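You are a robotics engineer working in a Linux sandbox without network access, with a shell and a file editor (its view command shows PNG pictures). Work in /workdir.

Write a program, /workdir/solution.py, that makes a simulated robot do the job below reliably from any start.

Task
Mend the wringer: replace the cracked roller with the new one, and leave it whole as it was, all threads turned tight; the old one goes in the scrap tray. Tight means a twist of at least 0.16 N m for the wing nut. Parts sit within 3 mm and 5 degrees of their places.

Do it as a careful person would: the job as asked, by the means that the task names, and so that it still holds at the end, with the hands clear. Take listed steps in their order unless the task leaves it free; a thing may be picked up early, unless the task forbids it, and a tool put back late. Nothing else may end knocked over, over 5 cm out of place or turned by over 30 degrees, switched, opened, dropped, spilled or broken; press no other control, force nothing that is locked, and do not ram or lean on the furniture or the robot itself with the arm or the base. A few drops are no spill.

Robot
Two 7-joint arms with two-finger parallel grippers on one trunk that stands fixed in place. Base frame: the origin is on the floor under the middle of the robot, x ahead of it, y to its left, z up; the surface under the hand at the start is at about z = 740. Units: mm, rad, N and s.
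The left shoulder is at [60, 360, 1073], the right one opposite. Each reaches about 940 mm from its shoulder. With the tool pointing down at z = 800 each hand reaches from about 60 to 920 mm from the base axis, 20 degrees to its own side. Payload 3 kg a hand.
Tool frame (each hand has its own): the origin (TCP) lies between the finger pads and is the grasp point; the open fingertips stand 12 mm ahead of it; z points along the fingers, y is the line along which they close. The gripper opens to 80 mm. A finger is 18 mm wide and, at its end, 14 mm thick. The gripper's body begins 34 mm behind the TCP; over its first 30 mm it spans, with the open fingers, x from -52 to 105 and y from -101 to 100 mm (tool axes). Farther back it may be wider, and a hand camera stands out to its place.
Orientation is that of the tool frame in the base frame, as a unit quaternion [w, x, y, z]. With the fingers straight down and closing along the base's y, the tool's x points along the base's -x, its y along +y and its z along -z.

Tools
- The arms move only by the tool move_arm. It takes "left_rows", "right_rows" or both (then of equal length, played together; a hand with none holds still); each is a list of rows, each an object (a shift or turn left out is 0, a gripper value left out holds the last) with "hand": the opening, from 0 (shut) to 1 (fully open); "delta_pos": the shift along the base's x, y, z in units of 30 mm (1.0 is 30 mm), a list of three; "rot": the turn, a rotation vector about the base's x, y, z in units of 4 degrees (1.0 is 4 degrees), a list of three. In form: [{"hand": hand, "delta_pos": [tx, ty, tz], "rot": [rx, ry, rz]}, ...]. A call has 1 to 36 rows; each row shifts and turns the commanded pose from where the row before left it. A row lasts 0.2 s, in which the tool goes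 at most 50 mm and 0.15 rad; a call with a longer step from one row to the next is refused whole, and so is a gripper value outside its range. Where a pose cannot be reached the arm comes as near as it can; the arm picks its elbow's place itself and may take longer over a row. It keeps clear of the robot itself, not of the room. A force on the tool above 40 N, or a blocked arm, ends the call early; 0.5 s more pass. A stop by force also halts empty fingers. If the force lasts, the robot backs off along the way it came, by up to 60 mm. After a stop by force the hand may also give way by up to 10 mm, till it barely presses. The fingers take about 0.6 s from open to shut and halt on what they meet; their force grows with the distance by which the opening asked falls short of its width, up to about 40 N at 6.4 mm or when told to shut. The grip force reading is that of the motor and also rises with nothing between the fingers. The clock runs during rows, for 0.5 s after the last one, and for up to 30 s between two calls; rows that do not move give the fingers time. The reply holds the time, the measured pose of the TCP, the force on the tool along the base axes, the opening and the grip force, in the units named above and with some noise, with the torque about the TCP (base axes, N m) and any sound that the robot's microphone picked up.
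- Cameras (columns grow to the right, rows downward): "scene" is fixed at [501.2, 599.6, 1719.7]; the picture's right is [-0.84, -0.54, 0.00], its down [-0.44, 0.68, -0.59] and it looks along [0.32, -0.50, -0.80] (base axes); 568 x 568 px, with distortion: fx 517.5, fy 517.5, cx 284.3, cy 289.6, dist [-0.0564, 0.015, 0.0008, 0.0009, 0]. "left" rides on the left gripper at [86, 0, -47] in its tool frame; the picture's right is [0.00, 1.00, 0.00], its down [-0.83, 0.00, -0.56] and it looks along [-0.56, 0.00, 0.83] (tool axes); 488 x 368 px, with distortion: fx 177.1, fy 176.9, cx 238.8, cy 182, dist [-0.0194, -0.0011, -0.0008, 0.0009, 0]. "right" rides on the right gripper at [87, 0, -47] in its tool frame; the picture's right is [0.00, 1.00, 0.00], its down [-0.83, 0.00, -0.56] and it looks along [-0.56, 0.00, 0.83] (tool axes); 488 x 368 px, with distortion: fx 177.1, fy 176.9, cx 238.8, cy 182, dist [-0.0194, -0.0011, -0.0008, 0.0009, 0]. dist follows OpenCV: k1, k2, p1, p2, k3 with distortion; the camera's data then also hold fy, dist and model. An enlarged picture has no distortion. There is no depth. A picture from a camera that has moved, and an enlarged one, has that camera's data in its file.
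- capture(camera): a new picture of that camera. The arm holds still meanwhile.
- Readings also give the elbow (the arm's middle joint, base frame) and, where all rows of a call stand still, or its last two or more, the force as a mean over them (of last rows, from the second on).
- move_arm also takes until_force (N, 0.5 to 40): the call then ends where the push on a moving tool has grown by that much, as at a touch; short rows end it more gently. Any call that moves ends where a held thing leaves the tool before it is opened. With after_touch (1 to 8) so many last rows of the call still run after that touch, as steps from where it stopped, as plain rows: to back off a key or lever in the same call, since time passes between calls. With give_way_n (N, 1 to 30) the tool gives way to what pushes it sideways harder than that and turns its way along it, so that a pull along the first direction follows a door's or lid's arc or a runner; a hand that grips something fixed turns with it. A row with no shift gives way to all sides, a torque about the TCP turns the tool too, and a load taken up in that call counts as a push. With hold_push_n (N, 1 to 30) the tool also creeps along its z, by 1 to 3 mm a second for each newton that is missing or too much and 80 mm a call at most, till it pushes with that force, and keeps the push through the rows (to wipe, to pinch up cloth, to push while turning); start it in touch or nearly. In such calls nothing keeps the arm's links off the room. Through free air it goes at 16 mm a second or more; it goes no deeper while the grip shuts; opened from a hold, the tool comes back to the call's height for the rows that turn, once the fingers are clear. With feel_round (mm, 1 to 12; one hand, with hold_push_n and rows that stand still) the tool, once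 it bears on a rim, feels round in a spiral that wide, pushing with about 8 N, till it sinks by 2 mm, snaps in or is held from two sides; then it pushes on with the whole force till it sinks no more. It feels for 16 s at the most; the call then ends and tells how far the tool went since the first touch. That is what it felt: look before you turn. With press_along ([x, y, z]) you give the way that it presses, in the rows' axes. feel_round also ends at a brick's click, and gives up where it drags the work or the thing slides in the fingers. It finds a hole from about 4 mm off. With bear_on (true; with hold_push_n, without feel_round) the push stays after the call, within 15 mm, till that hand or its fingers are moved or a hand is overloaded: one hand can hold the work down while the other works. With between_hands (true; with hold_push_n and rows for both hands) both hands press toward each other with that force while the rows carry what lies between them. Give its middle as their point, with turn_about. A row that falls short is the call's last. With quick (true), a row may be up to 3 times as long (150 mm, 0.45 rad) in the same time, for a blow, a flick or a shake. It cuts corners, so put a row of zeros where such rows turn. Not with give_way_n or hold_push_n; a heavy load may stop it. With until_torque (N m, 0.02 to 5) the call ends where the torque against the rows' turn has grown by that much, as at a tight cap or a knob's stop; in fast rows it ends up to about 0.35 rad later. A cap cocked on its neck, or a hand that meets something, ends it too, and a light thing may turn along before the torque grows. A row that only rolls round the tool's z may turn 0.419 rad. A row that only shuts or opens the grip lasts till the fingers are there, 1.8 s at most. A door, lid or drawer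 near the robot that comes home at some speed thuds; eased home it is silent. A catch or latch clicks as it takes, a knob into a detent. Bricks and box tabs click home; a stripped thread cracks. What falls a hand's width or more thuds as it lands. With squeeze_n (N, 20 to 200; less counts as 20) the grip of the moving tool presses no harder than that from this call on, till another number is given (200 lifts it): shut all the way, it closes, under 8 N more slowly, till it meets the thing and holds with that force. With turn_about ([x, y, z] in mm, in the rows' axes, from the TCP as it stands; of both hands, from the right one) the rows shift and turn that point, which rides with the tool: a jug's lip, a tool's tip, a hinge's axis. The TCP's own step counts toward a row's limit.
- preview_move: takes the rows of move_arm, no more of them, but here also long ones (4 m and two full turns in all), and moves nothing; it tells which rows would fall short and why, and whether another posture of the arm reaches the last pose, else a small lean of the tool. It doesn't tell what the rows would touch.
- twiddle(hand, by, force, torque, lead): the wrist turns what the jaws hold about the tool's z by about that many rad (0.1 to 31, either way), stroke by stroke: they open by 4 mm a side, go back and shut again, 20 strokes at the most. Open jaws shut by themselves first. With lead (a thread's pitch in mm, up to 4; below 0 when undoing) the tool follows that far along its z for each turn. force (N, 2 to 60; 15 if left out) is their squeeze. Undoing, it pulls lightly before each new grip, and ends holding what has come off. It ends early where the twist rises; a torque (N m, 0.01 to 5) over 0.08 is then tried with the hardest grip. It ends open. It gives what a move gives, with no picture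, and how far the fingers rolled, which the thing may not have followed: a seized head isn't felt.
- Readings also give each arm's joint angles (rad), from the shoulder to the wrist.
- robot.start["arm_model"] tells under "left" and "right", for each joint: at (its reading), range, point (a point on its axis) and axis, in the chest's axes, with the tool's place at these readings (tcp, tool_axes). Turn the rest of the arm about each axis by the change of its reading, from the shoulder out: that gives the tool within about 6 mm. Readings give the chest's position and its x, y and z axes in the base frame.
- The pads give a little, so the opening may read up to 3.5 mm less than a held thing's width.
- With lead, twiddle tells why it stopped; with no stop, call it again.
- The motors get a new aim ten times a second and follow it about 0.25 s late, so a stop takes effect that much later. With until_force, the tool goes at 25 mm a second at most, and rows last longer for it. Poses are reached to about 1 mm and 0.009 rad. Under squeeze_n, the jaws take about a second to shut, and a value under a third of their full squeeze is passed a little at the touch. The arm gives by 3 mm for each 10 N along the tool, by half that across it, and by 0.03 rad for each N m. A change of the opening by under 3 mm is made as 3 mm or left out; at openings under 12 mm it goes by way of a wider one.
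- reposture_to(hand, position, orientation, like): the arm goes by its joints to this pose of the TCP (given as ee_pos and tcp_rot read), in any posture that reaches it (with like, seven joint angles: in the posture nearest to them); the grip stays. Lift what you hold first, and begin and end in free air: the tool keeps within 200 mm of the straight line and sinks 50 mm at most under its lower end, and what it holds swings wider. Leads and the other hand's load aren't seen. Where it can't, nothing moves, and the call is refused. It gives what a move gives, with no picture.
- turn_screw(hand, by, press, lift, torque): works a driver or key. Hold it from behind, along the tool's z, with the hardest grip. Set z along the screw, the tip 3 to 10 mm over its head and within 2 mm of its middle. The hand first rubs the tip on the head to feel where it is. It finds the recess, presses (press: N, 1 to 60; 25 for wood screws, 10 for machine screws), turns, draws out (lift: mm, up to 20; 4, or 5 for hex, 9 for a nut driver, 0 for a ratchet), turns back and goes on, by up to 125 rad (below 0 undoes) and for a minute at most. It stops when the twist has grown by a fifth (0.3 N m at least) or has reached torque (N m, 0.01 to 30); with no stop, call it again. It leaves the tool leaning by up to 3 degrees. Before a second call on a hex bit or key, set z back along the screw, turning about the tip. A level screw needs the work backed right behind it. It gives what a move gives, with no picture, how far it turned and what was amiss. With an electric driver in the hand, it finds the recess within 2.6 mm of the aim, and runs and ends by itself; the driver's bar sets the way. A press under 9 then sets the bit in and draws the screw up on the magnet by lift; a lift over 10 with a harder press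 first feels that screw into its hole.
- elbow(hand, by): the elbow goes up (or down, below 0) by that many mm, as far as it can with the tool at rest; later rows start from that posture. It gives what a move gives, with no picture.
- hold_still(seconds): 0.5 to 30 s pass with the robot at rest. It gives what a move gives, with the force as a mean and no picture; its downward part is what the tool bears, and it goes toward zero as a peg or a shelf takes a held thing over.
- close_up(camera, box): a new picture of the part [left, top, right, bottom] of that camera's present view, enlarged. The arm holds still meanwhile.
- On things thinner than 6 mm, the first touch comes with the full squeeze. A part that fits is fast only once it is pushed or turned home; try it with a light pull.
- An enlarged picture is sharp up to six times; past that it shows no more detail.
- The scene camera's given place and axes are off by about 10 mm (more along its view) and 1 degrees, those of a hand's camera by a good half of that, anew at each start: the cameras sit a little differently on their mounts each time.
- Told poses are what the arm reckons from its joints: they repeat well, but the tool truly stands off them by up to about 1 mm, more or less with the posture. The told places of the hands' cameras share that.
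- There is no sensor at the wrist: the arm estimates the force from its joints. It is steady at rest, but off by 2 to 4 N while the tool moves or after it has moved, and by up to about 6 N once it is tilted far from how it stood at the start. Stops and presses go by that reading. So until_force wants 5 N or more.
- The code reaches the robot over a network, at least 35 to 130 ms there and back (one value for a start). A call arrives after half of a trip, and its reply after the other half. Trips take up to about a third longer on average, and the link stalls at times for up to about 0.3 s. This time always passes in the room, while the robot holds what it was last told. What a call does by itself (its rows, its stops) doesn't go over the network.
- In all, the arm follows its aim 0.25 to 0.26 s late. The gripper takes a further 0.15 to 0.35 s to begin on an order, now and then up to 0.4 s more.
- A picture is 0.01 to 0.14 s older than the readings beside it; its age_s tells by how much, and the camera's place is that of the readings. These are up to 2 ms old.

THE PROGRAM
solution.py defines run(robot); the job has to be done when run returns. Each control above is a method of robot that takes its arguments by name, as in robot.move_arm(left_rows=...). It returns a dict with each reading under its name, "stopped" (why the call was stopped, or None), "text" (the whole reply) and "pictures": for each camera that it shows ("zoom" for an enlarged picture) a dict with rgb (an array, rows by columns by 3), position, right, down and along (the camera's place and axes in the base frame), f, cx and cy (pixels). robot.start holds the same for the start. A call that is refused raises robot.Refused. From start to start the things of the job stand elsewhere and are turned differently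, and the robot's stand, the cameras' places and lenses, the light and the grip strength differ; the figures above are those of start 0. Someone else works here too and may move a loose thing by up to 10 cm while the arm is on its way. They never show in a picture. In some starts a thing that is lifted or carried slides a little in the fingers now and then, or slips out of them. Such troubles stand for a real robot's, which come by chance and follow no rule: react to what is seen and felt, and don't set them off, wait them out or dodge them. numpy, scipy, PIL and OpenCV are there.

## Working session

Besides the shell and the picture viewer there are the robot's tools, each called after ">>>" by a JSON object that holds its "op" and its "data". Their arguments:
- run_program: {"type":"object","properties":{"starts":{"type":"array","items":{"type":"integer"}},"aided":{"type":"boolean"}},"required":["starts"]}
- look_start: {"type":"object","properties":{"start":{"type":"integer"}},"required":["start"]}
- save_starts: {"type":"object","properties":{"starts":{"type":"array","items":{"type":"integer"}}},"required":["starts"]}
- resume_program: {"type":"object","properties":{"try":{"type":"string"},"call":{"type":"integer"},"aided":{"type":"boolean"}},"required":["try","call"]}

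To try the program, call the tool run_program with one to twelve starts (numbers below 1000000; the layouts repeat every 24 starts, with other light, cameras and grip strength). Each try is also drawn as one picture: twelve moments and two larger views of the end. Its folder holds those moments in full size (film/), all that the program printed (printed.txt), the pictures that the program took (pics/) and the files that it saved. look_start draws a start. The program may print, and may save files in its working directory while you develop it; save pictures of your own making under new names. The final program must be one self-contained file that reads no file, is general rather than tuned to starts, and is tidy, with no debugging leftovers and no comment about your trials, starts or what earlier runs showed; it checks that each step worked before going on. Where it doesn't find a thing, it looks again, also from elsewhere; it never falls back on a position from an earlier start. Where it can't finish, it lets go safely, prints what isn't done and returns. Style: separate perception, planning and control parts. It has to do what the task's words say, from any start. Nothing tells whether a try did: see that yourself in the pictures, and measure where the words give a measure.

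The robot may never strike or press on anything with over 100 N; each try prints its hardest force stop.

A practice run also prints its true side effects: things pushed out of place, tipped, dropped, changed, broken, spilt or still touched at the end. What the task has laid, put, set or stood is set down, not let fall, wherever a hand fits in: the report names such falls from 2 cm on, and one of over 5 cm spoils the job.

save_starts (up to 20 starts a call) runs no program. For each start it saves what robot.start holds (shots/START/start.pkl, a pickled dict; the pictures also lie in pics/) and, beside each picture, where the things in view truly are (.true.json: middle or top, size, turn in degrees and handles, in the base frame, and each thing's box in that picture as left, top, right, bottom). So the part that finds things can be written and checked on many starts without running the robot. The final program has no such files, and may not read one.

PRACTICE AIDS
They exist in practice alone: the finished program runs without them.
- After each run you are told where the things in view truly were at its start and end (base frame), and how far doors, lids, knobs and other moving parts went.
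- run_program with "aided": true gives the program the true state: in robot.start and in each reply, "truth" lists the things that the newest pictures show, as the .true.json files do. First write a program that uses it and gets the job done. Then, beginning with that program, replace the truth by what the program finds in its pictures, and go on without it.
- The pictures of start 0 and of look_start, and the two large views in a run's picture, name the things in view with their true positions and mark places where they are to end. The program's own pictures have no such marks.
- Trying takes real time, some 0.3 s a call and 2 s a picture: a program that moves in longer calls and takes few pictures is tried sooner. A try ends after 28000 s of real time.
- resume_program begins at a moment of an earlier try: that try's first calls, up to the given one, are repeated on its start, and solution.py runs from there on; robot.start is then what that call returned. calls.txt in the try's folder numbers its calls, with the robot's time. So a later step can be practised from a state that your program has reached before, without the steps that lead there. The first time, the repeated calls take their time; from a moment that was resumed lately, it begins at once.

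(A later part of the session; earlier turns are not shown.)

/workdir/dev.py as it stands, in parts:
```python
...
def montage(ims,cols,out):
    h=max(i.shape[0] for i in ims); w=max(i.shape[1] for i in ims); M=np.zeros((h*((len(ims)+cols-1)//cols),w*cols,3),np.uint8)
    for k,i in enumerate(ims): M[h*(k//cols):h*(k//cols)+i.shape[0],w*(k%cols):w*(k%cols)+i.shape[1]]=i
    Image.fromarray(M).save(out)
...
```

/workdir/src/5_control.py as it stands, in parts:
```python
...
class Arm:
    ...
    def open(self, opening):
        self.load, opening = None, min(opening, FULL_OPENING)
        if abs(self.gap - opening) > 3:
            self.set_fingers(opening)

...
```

>>> {"op": "run_program", "data": {"starts": [257,258,259,260,261,262,263,264,265,266,267,268]}}

```text
start 257: the program ran to its end; ended at 1058 s after 567 calls; force stops 0; side effects: none; picture: runs/073_start257/film.png
truly, at the start (base frame, mm): new roller middle [670.0, 128.0, 762.0], turned -7.0 degrees; bearing yoke middle [720.0, -100.0, 875.0], turned -90.0 degrees; pressure bar middle [720.0, -100.0, 906.0], turned -90.0 degrees; wing nut middle [720.0, 34.0, 926.0], turned -90.0 degrees; wing nut middle [720.0, -234.0, 926.0], turned -90.0 degrees; cracked roller middle [720.0, -100.0, 844.0], turned -90.0 degrees; scrap top [712.0, -394.0, 744.0], turned 8.0 degrees; scrap tray middle [712.0, -394.0, 752.0], turned 8.0 degrees; wringer crank middle [720.0, -118.0, 797.0], turned to 0.0 degrees (shut 0.0, open 360.0)
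truly, at the end (base frame, mm): new roller middle [721.0, -100.0, 844.0], turned -90.0 degrees; bearing yoke middle [720.0, -99.0, 875.0], turned -90.0 degrees; pressure bar middle [719.0, -99.0, 906.0], turned -90.0 degrees; wing nut middle [720.0, 34.0, 926.0], turned 9.0 degrees; wing nut middle [720.0, -234.0, 926.0], turned -7.0 degrees; cracked roller middle [711.0, -394.0, 766.0], turned 8.0 degrees; scrap top [713.0, -394.0, 744.0], turned 8.0 degrees; scrap tray middle [713.0, -394.0, 752.0], turned 8.0 degrees; wringer crank middle [720.0, -118.0, 797.0], turned to -0.0 degrees (shut 0.0, open 360.0)
truly, parts that move: wringer crank turns from 0 (shut) to 360 (open) degrees: 0 at the start, 0 to 0 on the way, -0 at the end
Setback (take off the pressure bar): the pressure bar slipped out of the fingers.
The wringer is mended.

start 258: the program ran to its end; ended at 488 s after 286 calls; force stops 0; side effects: none; picture: runs/073_start258/film.png
truly, at the start (base frame, mm): new roller middle [574.0, 314.0, 762.0], turned 87.0 degrees; bearing yoke middle [720.0, -50.0, 875.0], turned -90.0 degrees; pressure bar middle [720.0, -50.0, 906.0], turned -90.0 degrees; wing nut middle [720.0, 84.0, 926.0], turned -90.0 degrees; wing nut middle [720.0, -184.0, 926.0], turned -90.0 degrees; cracked roller middle [720.0, -50.0, 844.0], turned -90.0 degrees; scrap top [795.0, -366.0, 744.0], turned -5.0 degrees; wringer crank middle [720.0, -68.0, 797.0], turned to 0.0 degrees (shut 0.0, open 360.0)
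truly, at the end (base frame, mm): new roller middle [574.0, 314.0, 762.0], turned 87.0 degrees; bearing yoke middle [720.0, -50.0, 875.0], turned -90.0 degrees; pressure bar middle [719.0, -50.0, 906.0], turned -90.0 degrees; wing nut middle [724.0, 413.0, 751.0], turned -150.0 degrees; wing nut middle [705.0, -184.0, 927.0], turned 116.0 degrees; cracked roller middle [721.0, -50.0, 844.0], turned -90.0 degrees; scrap top [795.0, -366.0, 744.0], turned -5.0 degrees; scrap tray middle [795.0, -366.0, 752.0], turned -5.0 degrees
truly, parts that move: wringer crank turns from 0 (shut) to 360 (open) degrees: 0 at the start, 0 to 0 on the way, 0 at the end
Setback (take off the right wing nut): the right wing nut slipped out of the fingers.
Stopped: the right wing nut is nowhere in sight. Not done: take off the right wing nut; take off the pressure bar; take off the bearing yoke; put the cracked roller in the scrap tray; fit the new roller; fit the bearing yoke; fit the pressure bar; screw on the left wing nut; screw on the right wing nut; tighten the left wing nut; tighten the right wing nut; tighten the left wing nut; check the work.

start 259: the program ran to its end; ended at 1157 s after 627 calls; force stops 0; side effects: none; picture: runs/073_start259/film.png
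truly, at the start (base frame, mm): new roller middle [705.0, 256.0, 768.0], turned 165.0 degrees; bearing yoke middle [770.0, -50.0, 875.0], turned -90.0 degrees; pressure bar middle [770.0, -50.0, 906.0], turned -90.0 degrees; wing nut middle [770.0, 84.0, 926.0], turned -90.0 degrees; wing nut middle [770.0, -184.0, 926.0], turned -90.0 degrees; cracked roller middle [770.0, -50.0, 844.0], turned -90.0 degrees; scrap top [773.0, -372.0, 744.0], turned -11.0 degrees; wringer crank middle [770.0, -68.0, 797.0], turned to 0.0 degrees (shut 0.0, open 360.0)
truly, at the end (base frame, mm): new roller middle [771.0, -50.0, 844.0], turned 90.0 degrees; bearing yoke middle [769.0, -49.0, 874.0], turned -90.0 degrees; pressure bar middle [769.0, -49.0, 905.0], turned -90.0 degrees; wing nut middle [770.0, 84.0, 926.0], turned -148.0 degrees; wing nut middle [770.0, -184.0, 926.0], turned 158.0 degrees; cracked roller middle [773.0, -371.0, 766.0], turned 168.0 degrees; scrap top [773.0, -372.0, 744.0], turned -11.0 degrees; scrap tray middle [773.0, -372.0, 752.0], turned -11.0 degrees
truly, parts that move: wringer crank turns from 0 (shut) to 360 (open) degrees: 0 at the start, -0.4 to 0 on the way, -0.3 at the end
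Setback (screw on the left wing nut): the left wing nut slipped out of the fingers.
Setback (screw on the left wing nut): the left wing nut slipped out of the fingers.
The wringer is mended.

start 260: the program ran to its end; ended at 1003 s after 555 calls; force stops 0; side effects: none; picture: runs/073_start260/film.png
truly, at the start (base frame, mm): new roller middle [636.0, 220.0, 767.0], turned -30.0 degrees; bearing yoke middle [720.0, -100.0, 875.0], turned -90.0 degrees; pressure bar middle [720.0, -100.0, 906.0], turned -90.0 degrees; wing nut middle [720.0, 34.0, 926.0], turned -90.0 degrees; wing nut middle [720.0, -234.0, 926.0], turned -90.0 degrees; cracked roller middle [720.0, -100.0, 844.0], turned -90.0 degrees; scrap top [694.0, -395.0, 744.0], turned -16.0 degrees; wringer crank middle [720.0, -118.0, 797.0], turned to 0.0 degrees (shut 0.0, open 360.0)
truly, at the end (base frame, mm): new roller middle [721.0, -100.0, 844.0], turned -90.0 degrees; bearing yoke middle [720.0, -99.0, 875.0], turned -90.0 degrees; pressure bar middle [721.0, -99.0, 906.0], turned -90.0 degrees; wing nut middle [720.0, 34.0, 926.0], turned 30.0 degrees; wing nut middle [720.0, -234.0, 926.0], turned 179.0 degrees; cracked roller middle [692.0, -393.0, 766.0], turned 164.0 degrees; scrap top [694.0, -395.0, 744.0], turned -16.0 degrees; scrap tray middle [694.0, -395.0, 752.0], turned -16.0 degrees; wringer crank middle [720.0, -118.0, 797.0], turned to -0.1 degrees (shut 0.0, open 360.0)
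truly, parts that move: wringer crank turns from 0 (shut) to 360 (open) degrees: 0 at the start, -0.1 to 0 on the way, -0.1 at the end
The wringer is mended.

start 261: the program ran to its end; ended at 1094 s after 579 calls; force stops 0; side effects: none; picture: runs/073_start261/film.png
truly, at the start (base frame, mm): new roller middle [684.0, 89.0, 762.0], turned 22.0 degrees; bearing yoke middle [720.0, -100.0, 875.0], turned -90.0 degrees; pressure bar middle [720.0, -100.0, 906.0], turned -90.0 degrees; wing nut middle [720.0, 34.0, 926.0], turned -90.0 degrees; wing nut middle [720.0, -234.0, 926.0], turned -90.0 degrees; cracked roller middle [720.0, -100.0, 844.0], turned -90.0 degrees; scrap top [753.0, -436.0, 744.0], turned 10.0 degrees
truly, at the end (base frame, mm): new roller middle [720.0, -101.0, 844.0], turned 90.0 degrees; bearing yoke middle [720.0, -99.0, 874.0], turned -90.0 degrees; pressure bar middle [720.0, -100.0, 905.0], turned -90.0 degrees; wing nut middle [720.0, 34.0, 926.0], turned 22.0 degrees; wing nut middle [720.0, -234.0, 926.0], turned 117.0 degrees; cracked roller middle [755.0, -435.0, 766.0], turned -171.0 degrees; scrap top [753.0, -436.0, 744.0], turned 10.0 degrees; scrap tray middle [753.0, -436.0, 752.0], turned 10.0 degrees; wringer crank middle [720.0, -118.0, 797.0], turned to 0.3 degrees (shut 0.0, open 360.0)
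truly, parts that move: wringer crank turns from 0 (shut) to 360 (open) degrees: 0 at the start, 0 to 0.3 on the way, 0.3 at the end
The wringer is mended.

start 262: the program ran to its end; ended at 1029 s after 577 calls; force stops 0; side effects: none; picture: runs/073_start262/film.png
truly, at the start (base frame, mm): new roller middle [811.0, 281.0, 770.0], turned -166.0 degrees; bearing yoke middle [720.0, -50.0, 875.0], turned -90.0 degrees; pressure bar middle [720.0, -50.0, 906.0], turned -90.0 degrees; wing nut middle [720.0, 84.0, 926.0], turned -90.0 degrees; wing nut middle [720.0, -184.0, 926.0], turned -90.0 degrees; cracked roller middle [720.0, -50.0, 844.0], turned -90.0 degrees; scrap top [712.0, -391.0, 744.0], turned -28.0 degrees
truly, at the end (base frame, mm): new roller middle [721.0, -49.0, 844.0], turned -90.0 degrees; bearing yoke middle [720.0, -49.0, 875.0], turned -90.0 degrees; pressure bar middle [721.0, -50.0, 905.0], turned -90.0 degrees; wing nut middle [720.0, 84.0, 926.0], turned 29.0 degrees; wing nut middle [720.0, -184.0, 926.0], turned 134.0 degrees; cracked roller middle [714.0, -392.0, 766.0], turned 152.0 degrees; scrap top [712.0, -392.0, 744.0], turned -28.0 degrees; scrap tray middle [712.0, -392.0, 752.0], turned -28.0 degrees
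truly, parts that move: wringer crank turns from 0 (shut) to 360 (open) degrees: 0 at the start, 0 to 2.1 on the way, 2.1 at the end
Setback (put the cracked roller in the scrap tray): the cracked roller slipped out of the fingers.
The wringer is mended.

start 263: the program ran to its end; ended at 1033 s after 565 calls; force stops 0; side effects: none; picture: runs/073_start263/film.png
truly, at the start (base frame, mm): new roller middle [790.0, 278.0, 770.0], turned 0.0 degrees; bearing yoke middle [720.0, -50.0, 875.0], turned -90.0 degrees; pressure bar middle [720.0, -50.0, 906.0], turned -90.0 degrees; wing nut middle [720.0, 84.0, 926.0], turned -90.0 degrees; wing nut middle [720.0, -184.0, 926.0], turned -90.0 degrees; cracked roller middle [720.0, -50.0, 844.0], turned -90.0 degrees; scrap top [788.0, -403.0, 744.0], turned -1.0 degrees; wringer crank middle [720.0, -68.0, 797.0], turned to 0.0 degrees (shut 0.0, open 360.0)
truly, at the end (base frame, mm): new roller middle [720.0, -50.0, 844.0], turned -90.0 degrees; bearing yoke middle [719.0, -49.0, 875.0], turned -90.0 degrees; pressure bar middle [719.0, -49.0, 906.0], turned -90.0 degrees; wing nut middle [720.0, 84.0, 926.0], turned 29.0 degrees; wing nut middle [720.0, -184.0, 926.0], turned -24.0 degrees; cracked roller middle [792.0, -402.0, 766.0], turned 179.0 degrees; scrap top [789.0, -403.0, 744.0], turned -1.0 degrees; scrap tray middle [789.0, -403.0, 752.0], turned -1.0 degrees
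truly, parts that move: wringer crank turns from 0 (shut) to 360 (open) degrees: 0 at the start, -0.5 to 0 on the way, -0.5 at the end
The wringer is mended.

start 264: the program ran to its end; ended at 1147 s after 591 calls; force stops 0; side effects: none; picture: runs/073_start264/film.png
truly, at the start (base frame, mm): new roller middle [678.0, 302.0, 766.0], turned -142.0 degrees; bearing yoke middle [770.0, 0.0, 875.0], turned -90.0 degrees; pressure bar middle [770.0, 0.0, 906.0], turned -90.0 degrees; wing nut middle [770.0, 134.0, 926.0], turned -90.0 degrees; wing nut middle [770.0, -134.0, 926.0], turned -90.0 degrees; cracked roller middle [770.0, 0.0, 844.0], turned -90.0 degrees; scrap top [835.0, -327.0, 744.0], turned 9.0 degrees
truly, at the end (base frame, mm): new roller middle [769.0, -1.0, 844.0], turned 90.0 degrees; bearing yoke middle [770.0, -1.0, 875.0], turned -90.0 degrees; pressure bar middle [771.0, 1.0, 906.0], turned -90.0 degrees; wing nut middle [770.0, 134.0, 926.0], turned 30.0 degrees; wing nut middle [770.0, -134.0, 926.0], turned -15.0 degrees; cracked roller middle [834.0, -323.0, 766.0], turned 9.0 degrees; scrap top [835.0, -327.0, 744.0], turned 9.0 degrees; scrap tray middle [835.0, -327.0, 752.0], turned 9.0 degrees
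truly, parts that move: wringer crank turns from 0 (shut) to 360 (open) degrees: 0 at the start, -0.1 to 0 on the way, -0.1 at the end
Setback (screw on the right wing nut): the fingers missed the right wing nut.
Setback (screw on the right wing nut): the thread of the right wing nut did not catch.
The wringer is mended.

start 265: the program ran to its end; ended at 1133 s after 622 calls; force stops 0; side effects: none; picture: runs/073_start265/film.png
truly, at the start (base frame, mm): new roller middle [595.0, 209.0, 762.0], turned 73.0 degrees; bearing yoke middle [720.0, 0.0, 875.0], turned -90.0 degrees; pressure bar middle [720.0, 0.0, 906.0], turned -90.0 degrees; wing nut middle [720.0, 134.0, 926.0], turned -90.0 degrees; wing nut middle [720.0, -134.0, 926.0], turned -90.0 degrees; cracked roller middle [720.0, 0.0, 844.0], turned -90.0 degrees; scrap top [790.0, -268.0, 744.0], turned 19.0 degrees; wringer crank middle [720.0, -18.0, 797.0], turned to 0.0 degrees (shut 0.0, open 360.0); scrap tray middle [790.0, -268.0, 752.0], turned 19.0 degrees
truly, at the end (base frame, mm): new roller middle [720.0, -1.0, 844.0], turned 90.0 degrees; bearing yoke middle [721.0, -1.0, 875.0], turned -90.0 degrees; pressure bar middle [720.0, 1.0, 906.0], turned -90.0 degrees; wing nut middle [720.0, 134.0, 926.0], turned 58.0 degrees; wing nut middle [720.0, -134.0, 926.0], turned 162.0 degrees; cracked roller middle [789.0, -266.0, 766.0], turned -161.0 degrees; scrap top [790.0, -268.0, 744.0], turned 19.0 degrees; scrap tray middle [790.0, -268.0, 752.0], turned 19.0 degrees
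truly, parts that move: wringer crank turns from 0 (shut) to 360 (open) degrees: 0 at the start, -0.5 to 0.1 on the way, -0.5 at the end
Setback (put the cracked roller in the scrap tray): stopped in row 23 (right hand): the held thing left the tool; the commanded pose is now the measured one.
Setback (backing off): the cracked roller slipped out of the fingers.
Setback (put the cracked roller in the scrap tray): stopped in row 11 (right hand): the held thing left the tool; the commanded pose is now the measured one.
Setback (backing off): the cracked roller slipped out of the fingers.
Setback (screw on the left wing nut): the left wing nut slipped out of the fingers.
The wringer is mended.

start 266: the program ran to its end; ended at 1000 s after 545 calls; force stops 0; side effects: none; picture: runs/073_start266/film.png
truly, at the start (base frame, mm): new roller middle [576.0, 403.0, 762.0], turned -85.0 degrees; bearing yoke middle [770.0, 50.0, 875.0], turned -90.0 degrees; pressure bar middle [770.0, 50.0, 906.0], turned -90.0 degrees; wing nut middle [770.0, 184.0, 926.0], turned -90.0 degrees; wing nut middle [770.0, -84.0, 926.0], turned -90.0 degrees; cracked roller middle [770.0, 50.0, 844.0], turned -90.0 degrees; scrap top [773.0, -282.0, 744.0], turned 5.0 degrees
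truly, at the end (base frame, mm): new roller middle [771.0, 51.0, 844.0], turned -90.0 degrees; bearing yoke middle [770.0, 50.0, 875.0], turned -90.0 degrees; pressure bar middle [769.0, 49.0, 906.0], turned -90.0 degrees; wing nut middle [770.0, 184.0, 926.0], turned 37.0 degrees; wing nut middle [770.0, -84.0, 926.0], turned 13.0 degrees; cracked roller middle [772.0, -281.0, 766.0], turned -175.0 degrees; scrap top [773.0, -282.0, 744.0], turned 5.0 degrees; scrap tray middle [773.0, -282.0, 752.0], turned 5.0 degrees
truly, parts that move: wringer crank turns from 0 (shut) to 360 (open) degrees: 0 at the start, -0.1 to 0 on the way, -0.1 at the end
The wringer is mended.

start 267: the program ran to its end; ended at 1081 s after 564 calls; force stops 0; side effects: none; picture: runs/073_start267/film.png
truly, at the start (base frame, mm): new roller middle [701.0, 194.0, 762.0], turned 10.0 degrees; bearing yoke middle [720.0, 0.0, 875.0], turned -90.0 degrees; pressure bar middle [720.0, 0.0, 906.0], turned -90.0 degrees; wing nut middle [720.0, 134.0, 926.0], turned -90.0 degrees; wing nut middle [720.0, -134.0, 926.0], turned -90.0 degrees; cracked roller middle [720.0, 0.0, 844.0], turned -90.0 degrees; scrap top [860.0, -235.0, 744.0], turned 30.0 degrees
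truly, at the end (base frame, mm): new roller middle [720.0, 0.0, 844.0], turned 90.0 degrees; bearing yoke middle [720.0, 0.0, 875.0], turned -90.0 degrees; pressure bar middle [720.0, 1.0, 906.0], turned -90.0 degrees; wing nut middle [720.0, 134.0, 926.0], turned 34.0 degrees; wing nut middle [720.0, -134.0, 926.0], turned -18.0 degrees; cracked roller middle [850.0, -234.0, 766.0], turned -150.0 degrees; scrap top [860.0, -235.0, 744.0], turned 30.0 degrees
truly, parts that move: wringer crank turns from 0 (shut) to 360 (open) degrees: 0 at the start, -0.8 to 0 on the way, -0.8 at the end
The wringer is mended.

start 268: the program ran to its end; ended at 1062 s after 552 calls; force stops 0; side effects: none; picture: runs/073_start268/film.png
truly, at the start (base frame, mm): new roller middle [848.0, 334.0, 770.0], turned -13.0 degrees; bearing yoke middle [770.0, 0.0, 875.0], turned -90.0 degrees; pressure bar middle [770.0, 0.0, 906.0], turned -90.0 degrees; wing nut middle [770.0, 134.0, 926.0], turned -90.0 degrees; wing nut middle [770.0, -134.0, 926.0], turned -90.0 degrees; cracked roller middle [770.0, 0.0, 844.0], turned -90.0 degrees; scrap top [894.0, -289.0, 744.0], turned 2.0 degrees; wringer crank middle [770.0, -18.0, 797.0], turned to 0.0 degrees (shut 0.0, open 360.0)
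truly, at the end (base frame, mm): new roller middle [770.0, 1.0, 844.0], turned -90.0 degrees; bearing yoke middle [769.0, 0.0, 875.0], turned -90.0 degrees; pressure bar middle [771.0, 0.0, 906.0], turned -90.0 degrees; wing nut middle [770.0, 134.0, 926.0], turned 41.0 degrees; wing nut middle [770.0, -134.0, 926.0], turned -21.0 degrees; cracked roller middle [886.0, -286.0, 766.0], turned 3.0 degrees; scrap top [894.0, -289.0, 744.0], turned 2.0 degrees
truly, parts that move: wringer crank turns from 0 (shut) to 360 (open) degrees: 0 at the start, -0.1 to 0 on the way, -0 at the end
The wringer is mended.
```

```bash
cd /workdir; sed -n 200,232p runs/073_start258/calls.txt | cut -c1-110; python3 - <<'E'
from dev import *
import glob
fs=sorted(glob.glob('runs/073_start258/pics/*.png')); 
fs=[f for f in fs if int(f.split('/')[-1][:3])>200]
print([f.split('/')[-1][:-4] for f in fs])
ims=[cv2.resize(np.array(Image.open(f).convert('RGB'))[::-1,::-1],(366,276)) for f in fs[:20]]
montage(ims,5,'/tmp/m.png')
E
```

```text
200 321.4 s move_arm
201 321.4 s capture
202 322.5 s close_up
203 324.9 s close_up
204 328.0 s close_up
205 330.7 s close_up
206 332.8 s close_up
207 333.6 s preview_move
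208 336.8 s move_arm
209 336.8 s close_up
210 337.1 s preview_move
211 340.5 s move_arm
212 340.6 s close_up
213 340.9 s preview_move
214 344.7 s move_arm
215 344.8 s capture
216 345.9 s close_up
217 349.4 s close_up
218 352.7 s close_up
219 355.2 s close_up
220 360.0 s close_up
221 364.1 s move_arm
222 364.2 s preview_move
223 366.3 s move_arm
224 366.4 s capture
225 367.4 s close_up
226 370.7 s capture
227 372.9 s move_arm
228 373.0 s preview_move
229 376.4 s move_arm
230 376.4 s capture
231 377.5 s close_up
232 381.0 s close_up
['234_right', '235_zoom', '236_zoom', '237_zoom', '239_zoom', '240_zoom', '243_zoom', '246_zoom', '249_right', '250_zoom', '252_zoom', '253_zoom', '254_zoom', '255_zoom', '260_left', '261_zoom', '262_left', '266_right', '267_zoom', '268_zoom', '269_zoom', '271_zoom', '272_zoom', '275_right', '276_zoom', '277_zoom', '278_zoom', '279_zoom', '280_zoom', '284_right', '285_zoom', '286_zoom', '287_zoom', '288_zoom', '291_right', '292_zoom', '293_zoom', '294_zoom', '296_zoom', '297_zoom', '301_left', '302_zoom', '303_zoom', '304_zoom', '305_left', '310_right', '311_zoom', '312_zoom', '313_zoom', '314_zoom', '315_zoom', '318_right', '319_zoom', '320_zoom', '321_zoom', '323_zoom', '326_zoom']
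```

View /tmp/m.png

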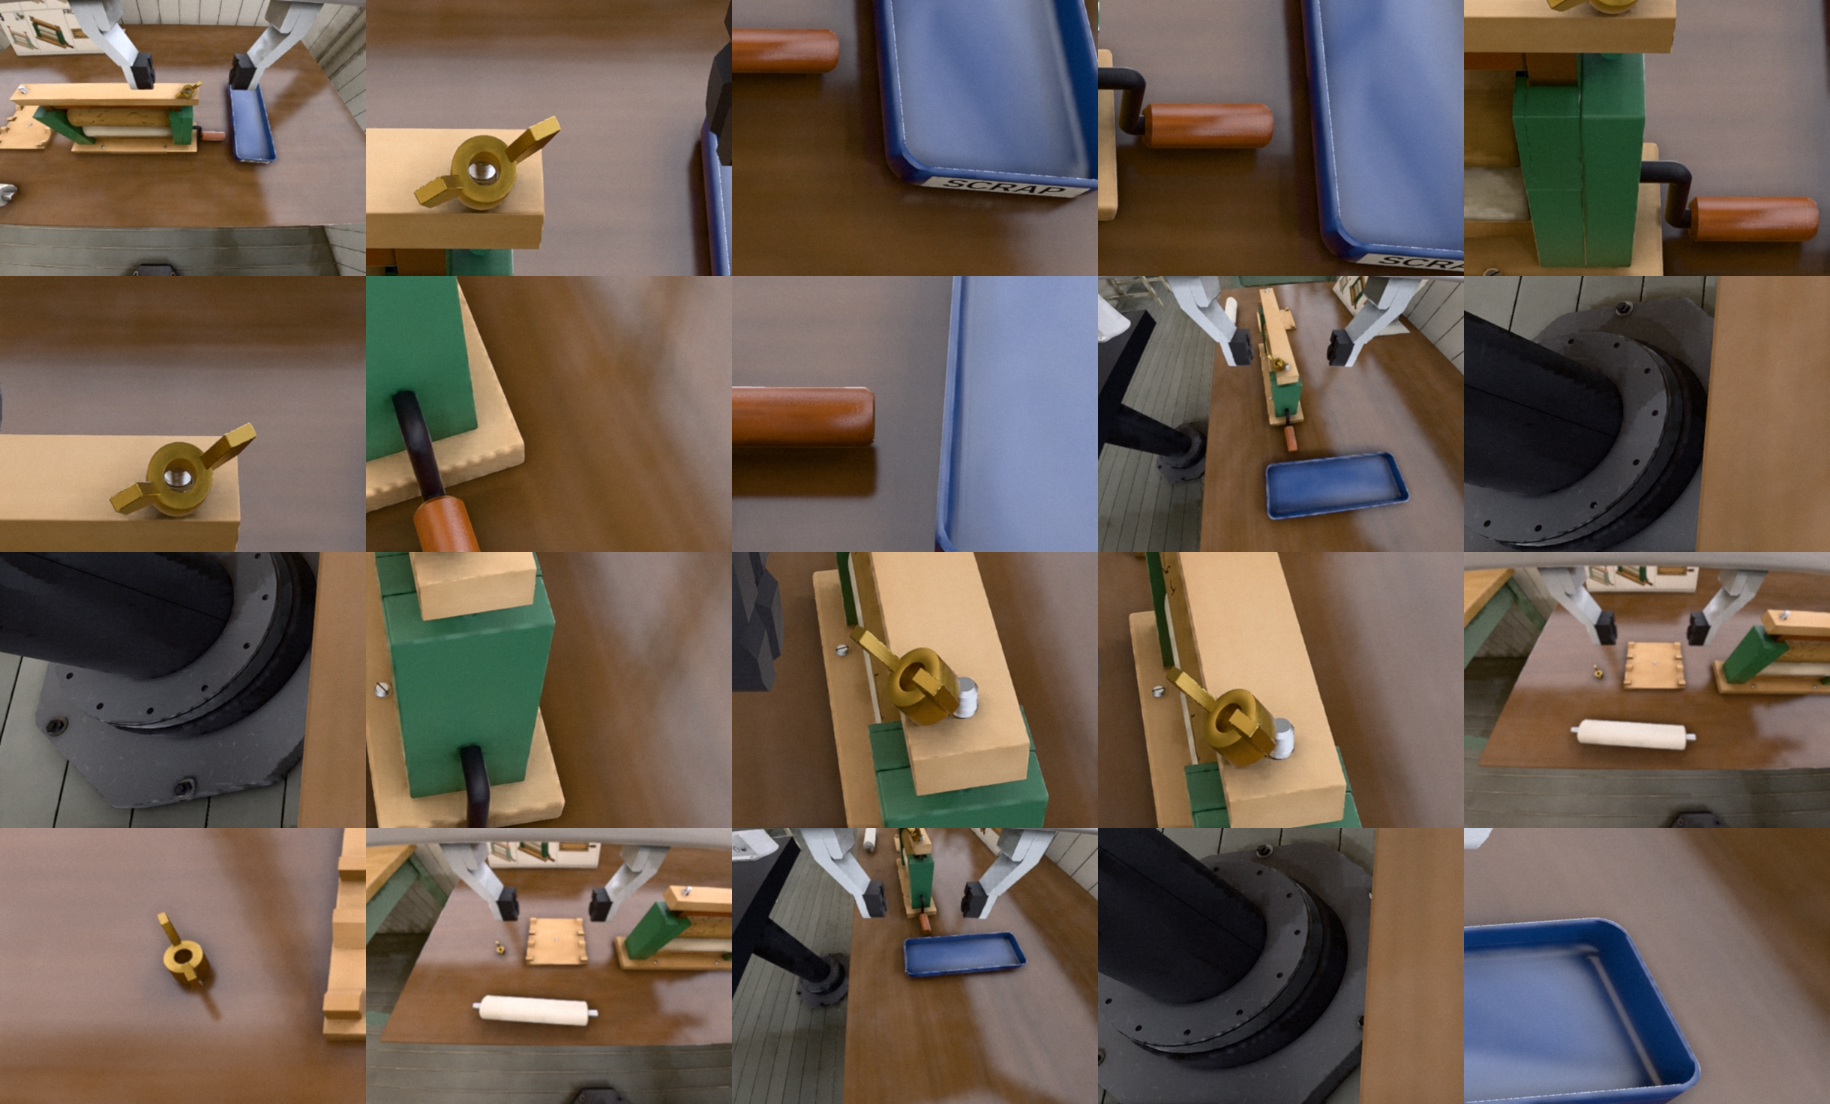

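```bash
cd /workdir; cmp solution.py old/final_v17.py && echo same; wc -l src/*.py; ls; ls runs | tail -15
```

```text
same
   225 src/1_geometry.py
   189 src/2_parts.py
   340 src/3_perception.py
   575 src/4_planning.py
   177 src/5_control.py
   749 src/6_job.py
  2255 total
build.py
cal1.pkl
craft.py
dev.py
drops.py
e_a.py
e_b.py
e_c.py
e_d.py
e_e.py
ed.py
exp1.py
harness.py
lg.py
lg2.py
lib0.py
lint.py
mont.py
old
pics
qs.py
runs
shots
solution.py
src
st.py
start0
t1.py
t10.py
t11.py
t12.py
t13.py
t14.py
t15.py
t16.py
t2.py
t3.py
t4.py
t5.py
t6.py
t7.py
t7a.py
t8.py
t9.py
tab.py
ut.py
v
072_start254
072_start255
072_start256
073_start257
073_start258
073_start259
073_start260
073_start261
073_start262
073_start263
073_start264
073_start265
073_start266
073_start267
073_start268
```

```bash
cd /workdir; cat src/1_geometry.py src/2_parts.py
```

```text
"""Mend a wringer: take it apart, swap the cracked roller for the new one, and build it up again.

Lengths are in mm and angles in degrees. A pose is a 4 x 4 matrix in the base frame. In a
part's own frame, x runs along the part and z points up.
"""
import contextlib
import functools
import itertools
from dataclasses import dataclass

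import cv2
import numpy as np
from scipy.ndimage import binary_fill_holes, distance_transform_edt
from scipy.spatial.transform import Rotation


class Setback(Exception):
    """An attempt went wrong, and may be made again."""


class Failure(Exception):
    """The job cannot be finished."""


# ======================================================================================
# Geometry
# ======================================================================================

X, Y, Z = np.eye(3)
IDENTITY = np.eye(4)


def make_pose(position, rotation):
    pose = IDENTITY.copy()
    pose[:3, :3], pose[:3, 3] = rotation, position
    return pose


def shift(x=0.0, y=0.0, z=0.0):
    return make_pose((x, y, z), np.eye(3))


def from_twist(twist):
    return make_pose(twist[:3], Rotation.from_rotvec(twist[3:], degrees=True).as_matrix())


def to_twist(pose):
    return np.r_[pose[:3, 3], Rotation.from_matrix(pose[:3, :3]).as_rotvec(degrees=True)]


def turn(axis, angle):
    return from_twist(np.r_[0, 0, 0, angle * axis])


def inverse(pose):
    return make_pose(-pose[:3, :3].T @ pose[:3, 3], pose[:3, :3].T)


def transform(pose, points):
    return np.asarray(points, float) @ pose[:3, :3].T + pose[:3, 3]


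def place_of(pose):
    return pose[:3, 3].copy()


def blend(first, second, share):
    return first @ from_twist(share * to_twist(inverse(first) @ second))


def raised(pose, height):
    return shift(z=height) @ pose


def backed(tool, distance):
    return tool @ shift(z=-distance)


def heading(pose):
    """The direction of a pose's x axis, seen from above."""
    return np.degrees(np.arctan2(pose[1, 0], pose[0, 0]))


def same_way_round(pose, other):
    """A pose, turned end for end if that brings its x axis nearer to the other's."""
    return pose @ turn(Z, 180) if pose[:3, 0] @ other[:3, 0] < 0 else pose


def angle_between(first, second):
    return np.degrees(np.arccos(np.clip(first @ second, -1, 1)))


def slant(pose):
    return angle_between(pose[:3, 2], Z)


def separation(first, second):
    return np.linalg.norm(place_of(first) - place_of(second))


def wrap(angle, period=360.0):
    return (angle + period / 2) % period - period / 2


def unit(vectors):
    return vectors / np.maximum(np.linalg.norm(vectors, axis=-1, keepdims=True), 1e-9)


def prism(polygon, span, pose=IDENTITY):
    """The two rings of corners of a convex, counter-clockwise polygon drawn out along z."""
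    return transform(pose, [np.c_[polygon, np.full(len(polygon), z)] for z in span])


def box(xs, ys, zs):
    (x0, x1), (y0, y1) = sorted(xs), sorted(ys)
    return prism([(x0, y0), (x1, y0), (x1, y1), (x0, y1)], zs)


def cylinder(radius, span, pose=IDENTITY):
    angles = np.linspace(0, 2 * np.pi, 32, endpoint=False)
    return prism(radius * np.c_[np.cos(angles), np.sin(angles)], span, pose)


def rounded_rectangle(length, width, radius):
    centres = np.array([(1, 1), (-1, 1), (-1, -1), (1, -1)]) * (length / 2 - radius, width / 2 - radius)
    angles = np.radians(90 * np.arange(4)[:, None] + np.linspace(0, 90, 5))
    return (centres[:, None] + radius * np.dstack([np.cos(angles), np.sin(angles)])).reshape(-1, 2)


class Shape:
    """A union of prisms, kept as the planes of their faces and as their edges."""

    def __init__(self, prisms, grain=12):
        self.prisms = prisms
        normals, anchors, starts, ends, faces, self.first_faces = [], [], [], [], [], []
        for bottom, top in prisms:
            first, count = len(normals), len(bottom)
            this, after = np.arange(count), np.roll(np.arange(count), -1)
            up = unit(top[0] - bottom[0])
            self.first_faces.append(first)
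            normals += [*unit(np.cross(bottom[after] - bottom, up)), -up, up]
            anchors += [*bottom, bottom[0], top[0]]
            starts += [*bottom, *top, *bottom[after]]
            ends += [*bottom[after], *top[after], *top[after]]
            faces += [*(first + np.c_[np.tile(this, 3), np.r_[np.repeat([count, count + 1], count), after]])]
        self.normals, self.starts, self.faces = np.array(normals), np.array(starts), np.array(faces)
        self.offsets = (self.normals * anchors).sum(1)
        self.spans = np.array(ends) - self.starts
        self.sharp = (self.normals[self.faces[:, 0]] * self.normals[self.faces[:, 1]]).sum(1) < 0.85
        self.skeleton = np.r_[self.starts[::2], self.edge_points(self.sharp, grain)[0]]
        self.radius = np.linalg.norm(self.starts, axis=1).max()
        self.bounds = self.starts.min(0), self.starts.max(0)

    def bottom(self, pose):
        return transform(pose, self.starts)[:, 2].min()

    def resting(self, roll):
        """The pose in which the shape, rolled about its x axis, touches the plane z = 0."""
        return raised(turn(X, roll), -self.bottom(turn(X, roll)))

    def distances(self, points):
        """About how far each point lies outside each prism; negative inside."""
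        return np.maximum.reduceat(points @ self.normals.T - self.offsets, self.first_faces, axis=-1)

    def clearance(self, points):
        """How far the nearest of some points lies outside the shape; too little if that is over 30."""
        outside = np.maximum.reduce([*(self.bounds[0] - points).T, *(points - self.bounds[1]).T])
        near = outside < 30
        if near.any():
            outside[near] = self.distances(points[near]).min(1)
        return outside.min()

    def edge_points(self, chosen, spacing):
        """Points along the chosen edges, each with the stretch of edge that it stands for."""
        starts, spans = self.starts[chosen], self.spans[chosen]
        counts = np.ceil(np.linalg.norm(spans, axis=1) / spacing).astype(int)
        edge = np.repeat(np.arange(len(counts)), counts)
        index = np.arange(counts.sum()) - np.repeat(np.cumsum(counts) - counts, counts)
        steps = spans[edge] / counts[edge, None]
        return starts[edge] + steps * (index[:, None] + 0.5), steps

    def outline(self, eye, spacing):
        """Points on the silhouette and the creases that face an eye, but not on seams."""
        facing = (self.normals @ eye > self.offsets)[self.faces]
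        points, steps = self.edge_points((facing[:, 0] != facing[:, 1]) | (self.sharp & facing[:, 0]), spacing)
        alone = (self.distances(points) < 0.2).sum(1) == 1
        return points[alone], steps[alone]

    def hides(self, eye, points):
        """Which points lie behind the shape, seen from an eye."""
        rate = ((points - eye) @ self.normals.T).astype(np.float32)
        rate[np.abs(rate) < 1e-6] = 1e-6
        crossing = (self.offsets - 0.15 - self.normals @ eye).astype(np.float32) / rate
        enter = np.maximum.reduceat(np.where(rate < 0, crossing, 0), self.first_faces, axis=1)
        leave = np.minimum.reduceat(np.where(rate > 0, crossing, 1), self.first_faces, axis=1)
        return (enter < np.minimum(leave, 1)).any(1)


class Thing:
    """A shape and where it is."""

    def __init__(self, shape, pose):
        self.shape, self.pose = shape, pose

    def points(self):
        return transform(self.pose, self.shape.skeleton)

    def bottom(self):
        return self.shape.bottom(self.pose)

    def distance(self, points):
        return self.shape.distances(transform(inverse(self.pose), points)).min(-1)

    def hides(self, eye, points):
        to_local = inverse(self.pose)
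        return self.shape.hides(transform(to_local, eye), transform(to_local, points))

    def gap_to(self, other):
        """About how much room there is between two things; exact only when it is small."""
        apart = separation(self.pose, other.pose) - self.shape.radius - other.shape.radius
        if apart > 30:
            return apart
        relative = inverse(self.pose) @ other.pose
        return min(self.shape.clearance(transform(relative, other.shape.skeleton)),
                   other.shape.clearance(transform(inverse(relative), self.shape.skeleton)))


# ======================================================================================
# The things of the job
# ======================================================================================

TABLE_HEIGHT = 740.0
BOTH = (1, -1)
LYING = turn(Y, 90)
STUD_X, STUD_TOP, POST_TOP, ROLLER_SEAT = 134.0, 182.0, 140.0, 104.0
THREAD_PITCH = 1.25

FRAME = Shape(
    [box((-160, 160), (-45, 45), (0, 16)), cylinder(22, (-100, 100), shift(z=60) @ LYING)]
    + [solid for end in BOTH for solid in (
        box((end * 124, end * 144), (-28, 28), (16.3, POST_TOP)),
        box((end * 102, end * 124), (-28, 28), (16.3, 96)),
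        cylinder(4, (POST_TOP, STUD_TOP - 0.7), shift(end * STUD_X)))]
    + [solid for end in BOTH for side in BOTH for solid in (
        box((end * 106, end * 124), (side * 15.5, side * 28), (96, POST_TOP)),
        box((end * 102, end * 106), (side * 9, side * 28), (96, POST_TOP)))])
CRANK = Shape([box((-175, -145), (-9, 9), (12, 68)), box((-240, -170), (-14, 14), (6, 38))])


@dataclass(frozen=True, eq=False)
class Kind:
    """What is known of a sort of part."""

    shape: Shape
    tint: tuple                 # weights of log red, green and blue by which it stands out from the table
    patch: tuple                # length, width and height of the area that shows this tint from above
    rests: tuple = (0,)         # the rolls about its x axis at which it can lie on the table
    rights_at: float = 8.0      # the greatest roll from which it safely rocks back upright
    width: float = 0.0          # between the fingers
    grip_heights: tuple = ()    # of the grasp point above its origin, the best first
    grip_span: int = 0          # how far from its middle it can be gripped
    lift_span: int = 0          # how far from its middle it can be lifted
    entry: float = 0.0          # how far above its seat it is clear of the wringer
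    round: bool = False
    rim: Shape = None           # the edges that show in pictures, if not those of its shape


ROLLER_SHAPE = Shape([cylinder(22, (-100, 100), LYING), cylinder(8, (-122, 122), LYING)])
NEW_ROLLER, OLD_ROLLER = (
    Kind(ROLLER_SHAPE, tint, (200, 42, 22), width=44, grip_heights=(1, 4, 7), grip_span=84, lift_span=24,
         entry=58, round=True, rim=Shape([cylinder(22, (-98.7, 98.7), LYING), cylinder(8, (-121.3, 121.3), LYING)]))
    for tint in ((0, 0.2, 0.8), (0, 1.5, -1)))
YOKE = Kind(
    Shape([box((-107, 107), (-11, 11), (7, 23))]
          + [box((end * 107, end * 123), (-13, 13), (-23, 23)) for end in BOTH]),
    (1.6, -0.9, -0.3), (246, 22, 35), rests=(0, 90, 180), rights_at=13, width=22, grip_heights=(14,),
    grip_span=96, lift_span=96, entry=28)
BAR = Kind(
    Shape([box((-152, 152), (-17, 17), (-8, 8))]
          + [cylinder(5, (8.25, 8.26), shift(end * STUD_X)) for end in BOTH]),
    (1, 0.5, -0.6), (304, 34, 16), rests=(0, 90), width=34, grip_heights=(5, 7.5), grip_span=132, lift_span=132,
    entry=24)
NUT = Kind(
    Shape([cylinder(9, (-11, 0)), cylinder(4.6, (0.25, 0.26))]
          + [prism([(7, -8.5), (18.2, -2.9), (21.2, 9.4), (13.2, 11.3), (7, -0.5)], (-2, 2),
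                   turn(Z, angle) @ turn(X, 90)) for angle in (0, 180)]),
    (-1.2, 2.6, -1), (20, 14, 11), rests=(0, 90, 122, 180), rights_at=38, width=18, grip_heights=(1.8, 3.2, 4.6),
    entry=7)
TRAY = Kind(
    Shape([box((-133, 133), (side * 47.5, side * 49.5), (0, 24)) for side in BOTH]
          + [box((end * 142.5, end * 144.5), (-38, 38), (0, 24)) for end in BOTH]),
    (-1, 0, 1), (286, 96, 18), rim=Shape([prism(rounded_rectangle(290, 100, 14), (23, 24))]))
BOARD = box((-75.5, 75.5), (-75.5, 75.5), (0, 8))
RACK = Kind(
    Shape([BOARD] + [box((end * 60, end * 76), (-75, 75), (8.3, 18.5)) for end in BOTH]),
    (-1.5, 3.5, -1.5), (148, 148, 8), rim=Shape([BOARD]))


class Part(Thing):
    """A loose thing. Its seat is its pose in the wringer's frame when that is whole."""

    def __init__(self, name, kind, seat=None):
        super().__init__(kind.shape, None)
        self.name, self.kind, self.seat = name, kind, seat
        self.outline = kind.rim or kind.shape
        self.lost = False


class World:
    """Everything that has been found so far."""

    def __init__(self):
        self.frame, self.crank = Thing(FRAME, None), Thing(CRANK, None)
        self.nuts = [Part(f"{name} wing nut", NUT, shift(end * STUD_X, 0, 186))
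                     for name, end in (("left", 1), ("right", -1))]
        self.bar = Part("pressure bar", BAR, shift(z=166))
        self.yoke = Part("bearing yoke", YOKE, shift(z=135))
        self.old_roller = Part("cracked roller", OLD_ROLLER, shift(z=ROLLER_SEAT))
        self.new_roller = Part("new roller", NEW_ROLLER, shift(z=ROLLER_SEAT))
        self.tray = Part("scrap tray", TRAY)
        self.rack = Part("rack", RACK)
        self.built_in = [*self.nuts, self.bar, self.yoke, self.old_roller]
        self.parts = [*self.built_in, self.new_roller]
        self.table = None
        self.kept_free = []

    @property
    def table_height(self):
        return TABLE_HEIGHT if self.frame.pose is None else self.frame.pose[2, 3]

    def things(self, *without):
        every = [self.frame, self.crank, *self.parts, self.tray, self.rack]
        return [thing for thing in every if thing.pose is not None and thing not in without]

    def whole_wringer(self):
        """The shape of the wringer as it stands at first."""
        return Shape(FRAME.prisms + [transform(part.seat, solid)
                                     for part in self.built_in for solid in part.shape.prisms])

    def set_wringer(self, pose):
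        self.frame.pose = self.crank.pose = pose
        for part in self.built_in:
            part.pose = self.seat_of(part)

    def on_table(self, pose):
        """The level pose on the table under a pose."""
        return shift(*pose[:2, 3], self.table_height) @ turn(Z, heading(pose))

    def square_rack(self):
        """Settles which way round the square rack stands: its rows of chocks run across the wringer."""
        if self.rack.pose is not None:
            angle = heading(self.frame.pose) + wrap(heading(self.rack.pose) - heading(self.frame.pose), 90)
            self.rack.pose = shift(*self.rack.pose[:2, 3], self.table_height) @ turn(Z, angle)

    def seat_of(self, part):
        return self.frame.pose @ part.seat

    def floors(self, part):
        """The heights of the level faces that a part may have come to lie on."""
        over_bar = part.kind is NUT and self.is_seated(self.bar) and part.gap_to(self.bar) < 90
        return [self.table_height] + ([self.bar.pose[2, 3] + 8] if over_bar else [])

    def perches(self, part):
        """The poses of a part that has fallen onto its seat: in it, or caught on top by one end or both."""
        if part.kind is NUT:
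            return [raised(pose, height) for pose in self.destinations(part) for height in (0, NUT.entry)]
        height = min(part.kind.entry, POST_TOP + 8 - ROLLER_SEAT)
        return [raised(self.seat_of(part), share * height) @ turn(Y, end * np.degrees(height / 246))
                for share, end in ((0, 0), (0.5, 1), (0.5, -1), (1, 0))]

    def destinations(self, part):
        """The poses that will do for a part at the end, the best first."""
        if part is self.old_roller:
            return [self.tray.pose @ shift(x, 0, 26) for x in (0, 10, -10)]
        return [self.seat_of(part) @ turn(Z, angle) for angle in ((0, 60, 120) if part.kind is NUT else (0,))]

    def is_seated(self, part):
        if part.seat is None:
            return False
        error = inverse(self.seat_of(part)) @ part.pose
        askew = angle_between(np.abs(error[:3, 0]), X) > 2.5 or (slant(error) > 8 and not part.kind.round)
        return np.linalg.norm(place_of(error) * (0.5, 0.7, 1)) < 2.8 and not askew

    def can_rest(self, part, pose, doubt):
        """Whether a pose is over the table, and not in it, in the wringer or in another part."""
        middle = place_of(pose)
        sunk = max(self.table_height - part.shape.bottom(pose), -Thing(part.shape, pose).gap_to(self.frame))
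        taken = any(other.distance(middle) < 0 for other in self.things(part, self.tray, self.rack))
        return sunk < doubt and not taken and self.table.margin(middle) > -80

    def settled(self, part):
        """The pose of a part that lies on the table, rid of small errors in its roll and its height."""
        roll = np.degrees(np.arctan2(*part.pose[2, 1:3]))
        error = min((wrap(side * rest - roll) for rest in part.kind.rests for side in BOTH), key=abs)
        pose = part.pose @ turn(X, error) if abs(error) < 7 else part.pose
        return raised(pose, self.table_height - part.shape.bottom(pose))

    def on_stud(self, nut):
        x, y, z = place_of(nut.pose) - place_of(self.seat_of(nut))
        return np.hypot(x, y) < 4 and -3 < z < NUT.entry + 3 and slant(nut.pose) < 10

    def is_aside(self, part):
        """Whether a part lies clear of the wringer and of the tray."""
        low = part.bottom() < self.table_height + 12
        return low and min(part.gap_to(self.frame), part.gap_to(self.tray)) > 2 and not self.in_tray(part)

    def neighbours(self, part):
        """The parts that lie on the table close to one, the nearest first."""
        loose = [other for other in self.parts if other is not part and self.is_aside(other)]
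        return sorted((other for other in loose if other.distance(part.points()).min() < 100), key=part.gap_to)

    def in_tray(self, part):
        points = transform(inverse(self.on_table(self.tray.pose)), part.points())
        return bool((np.abs(points) < (149, 56, 56)).all())
```

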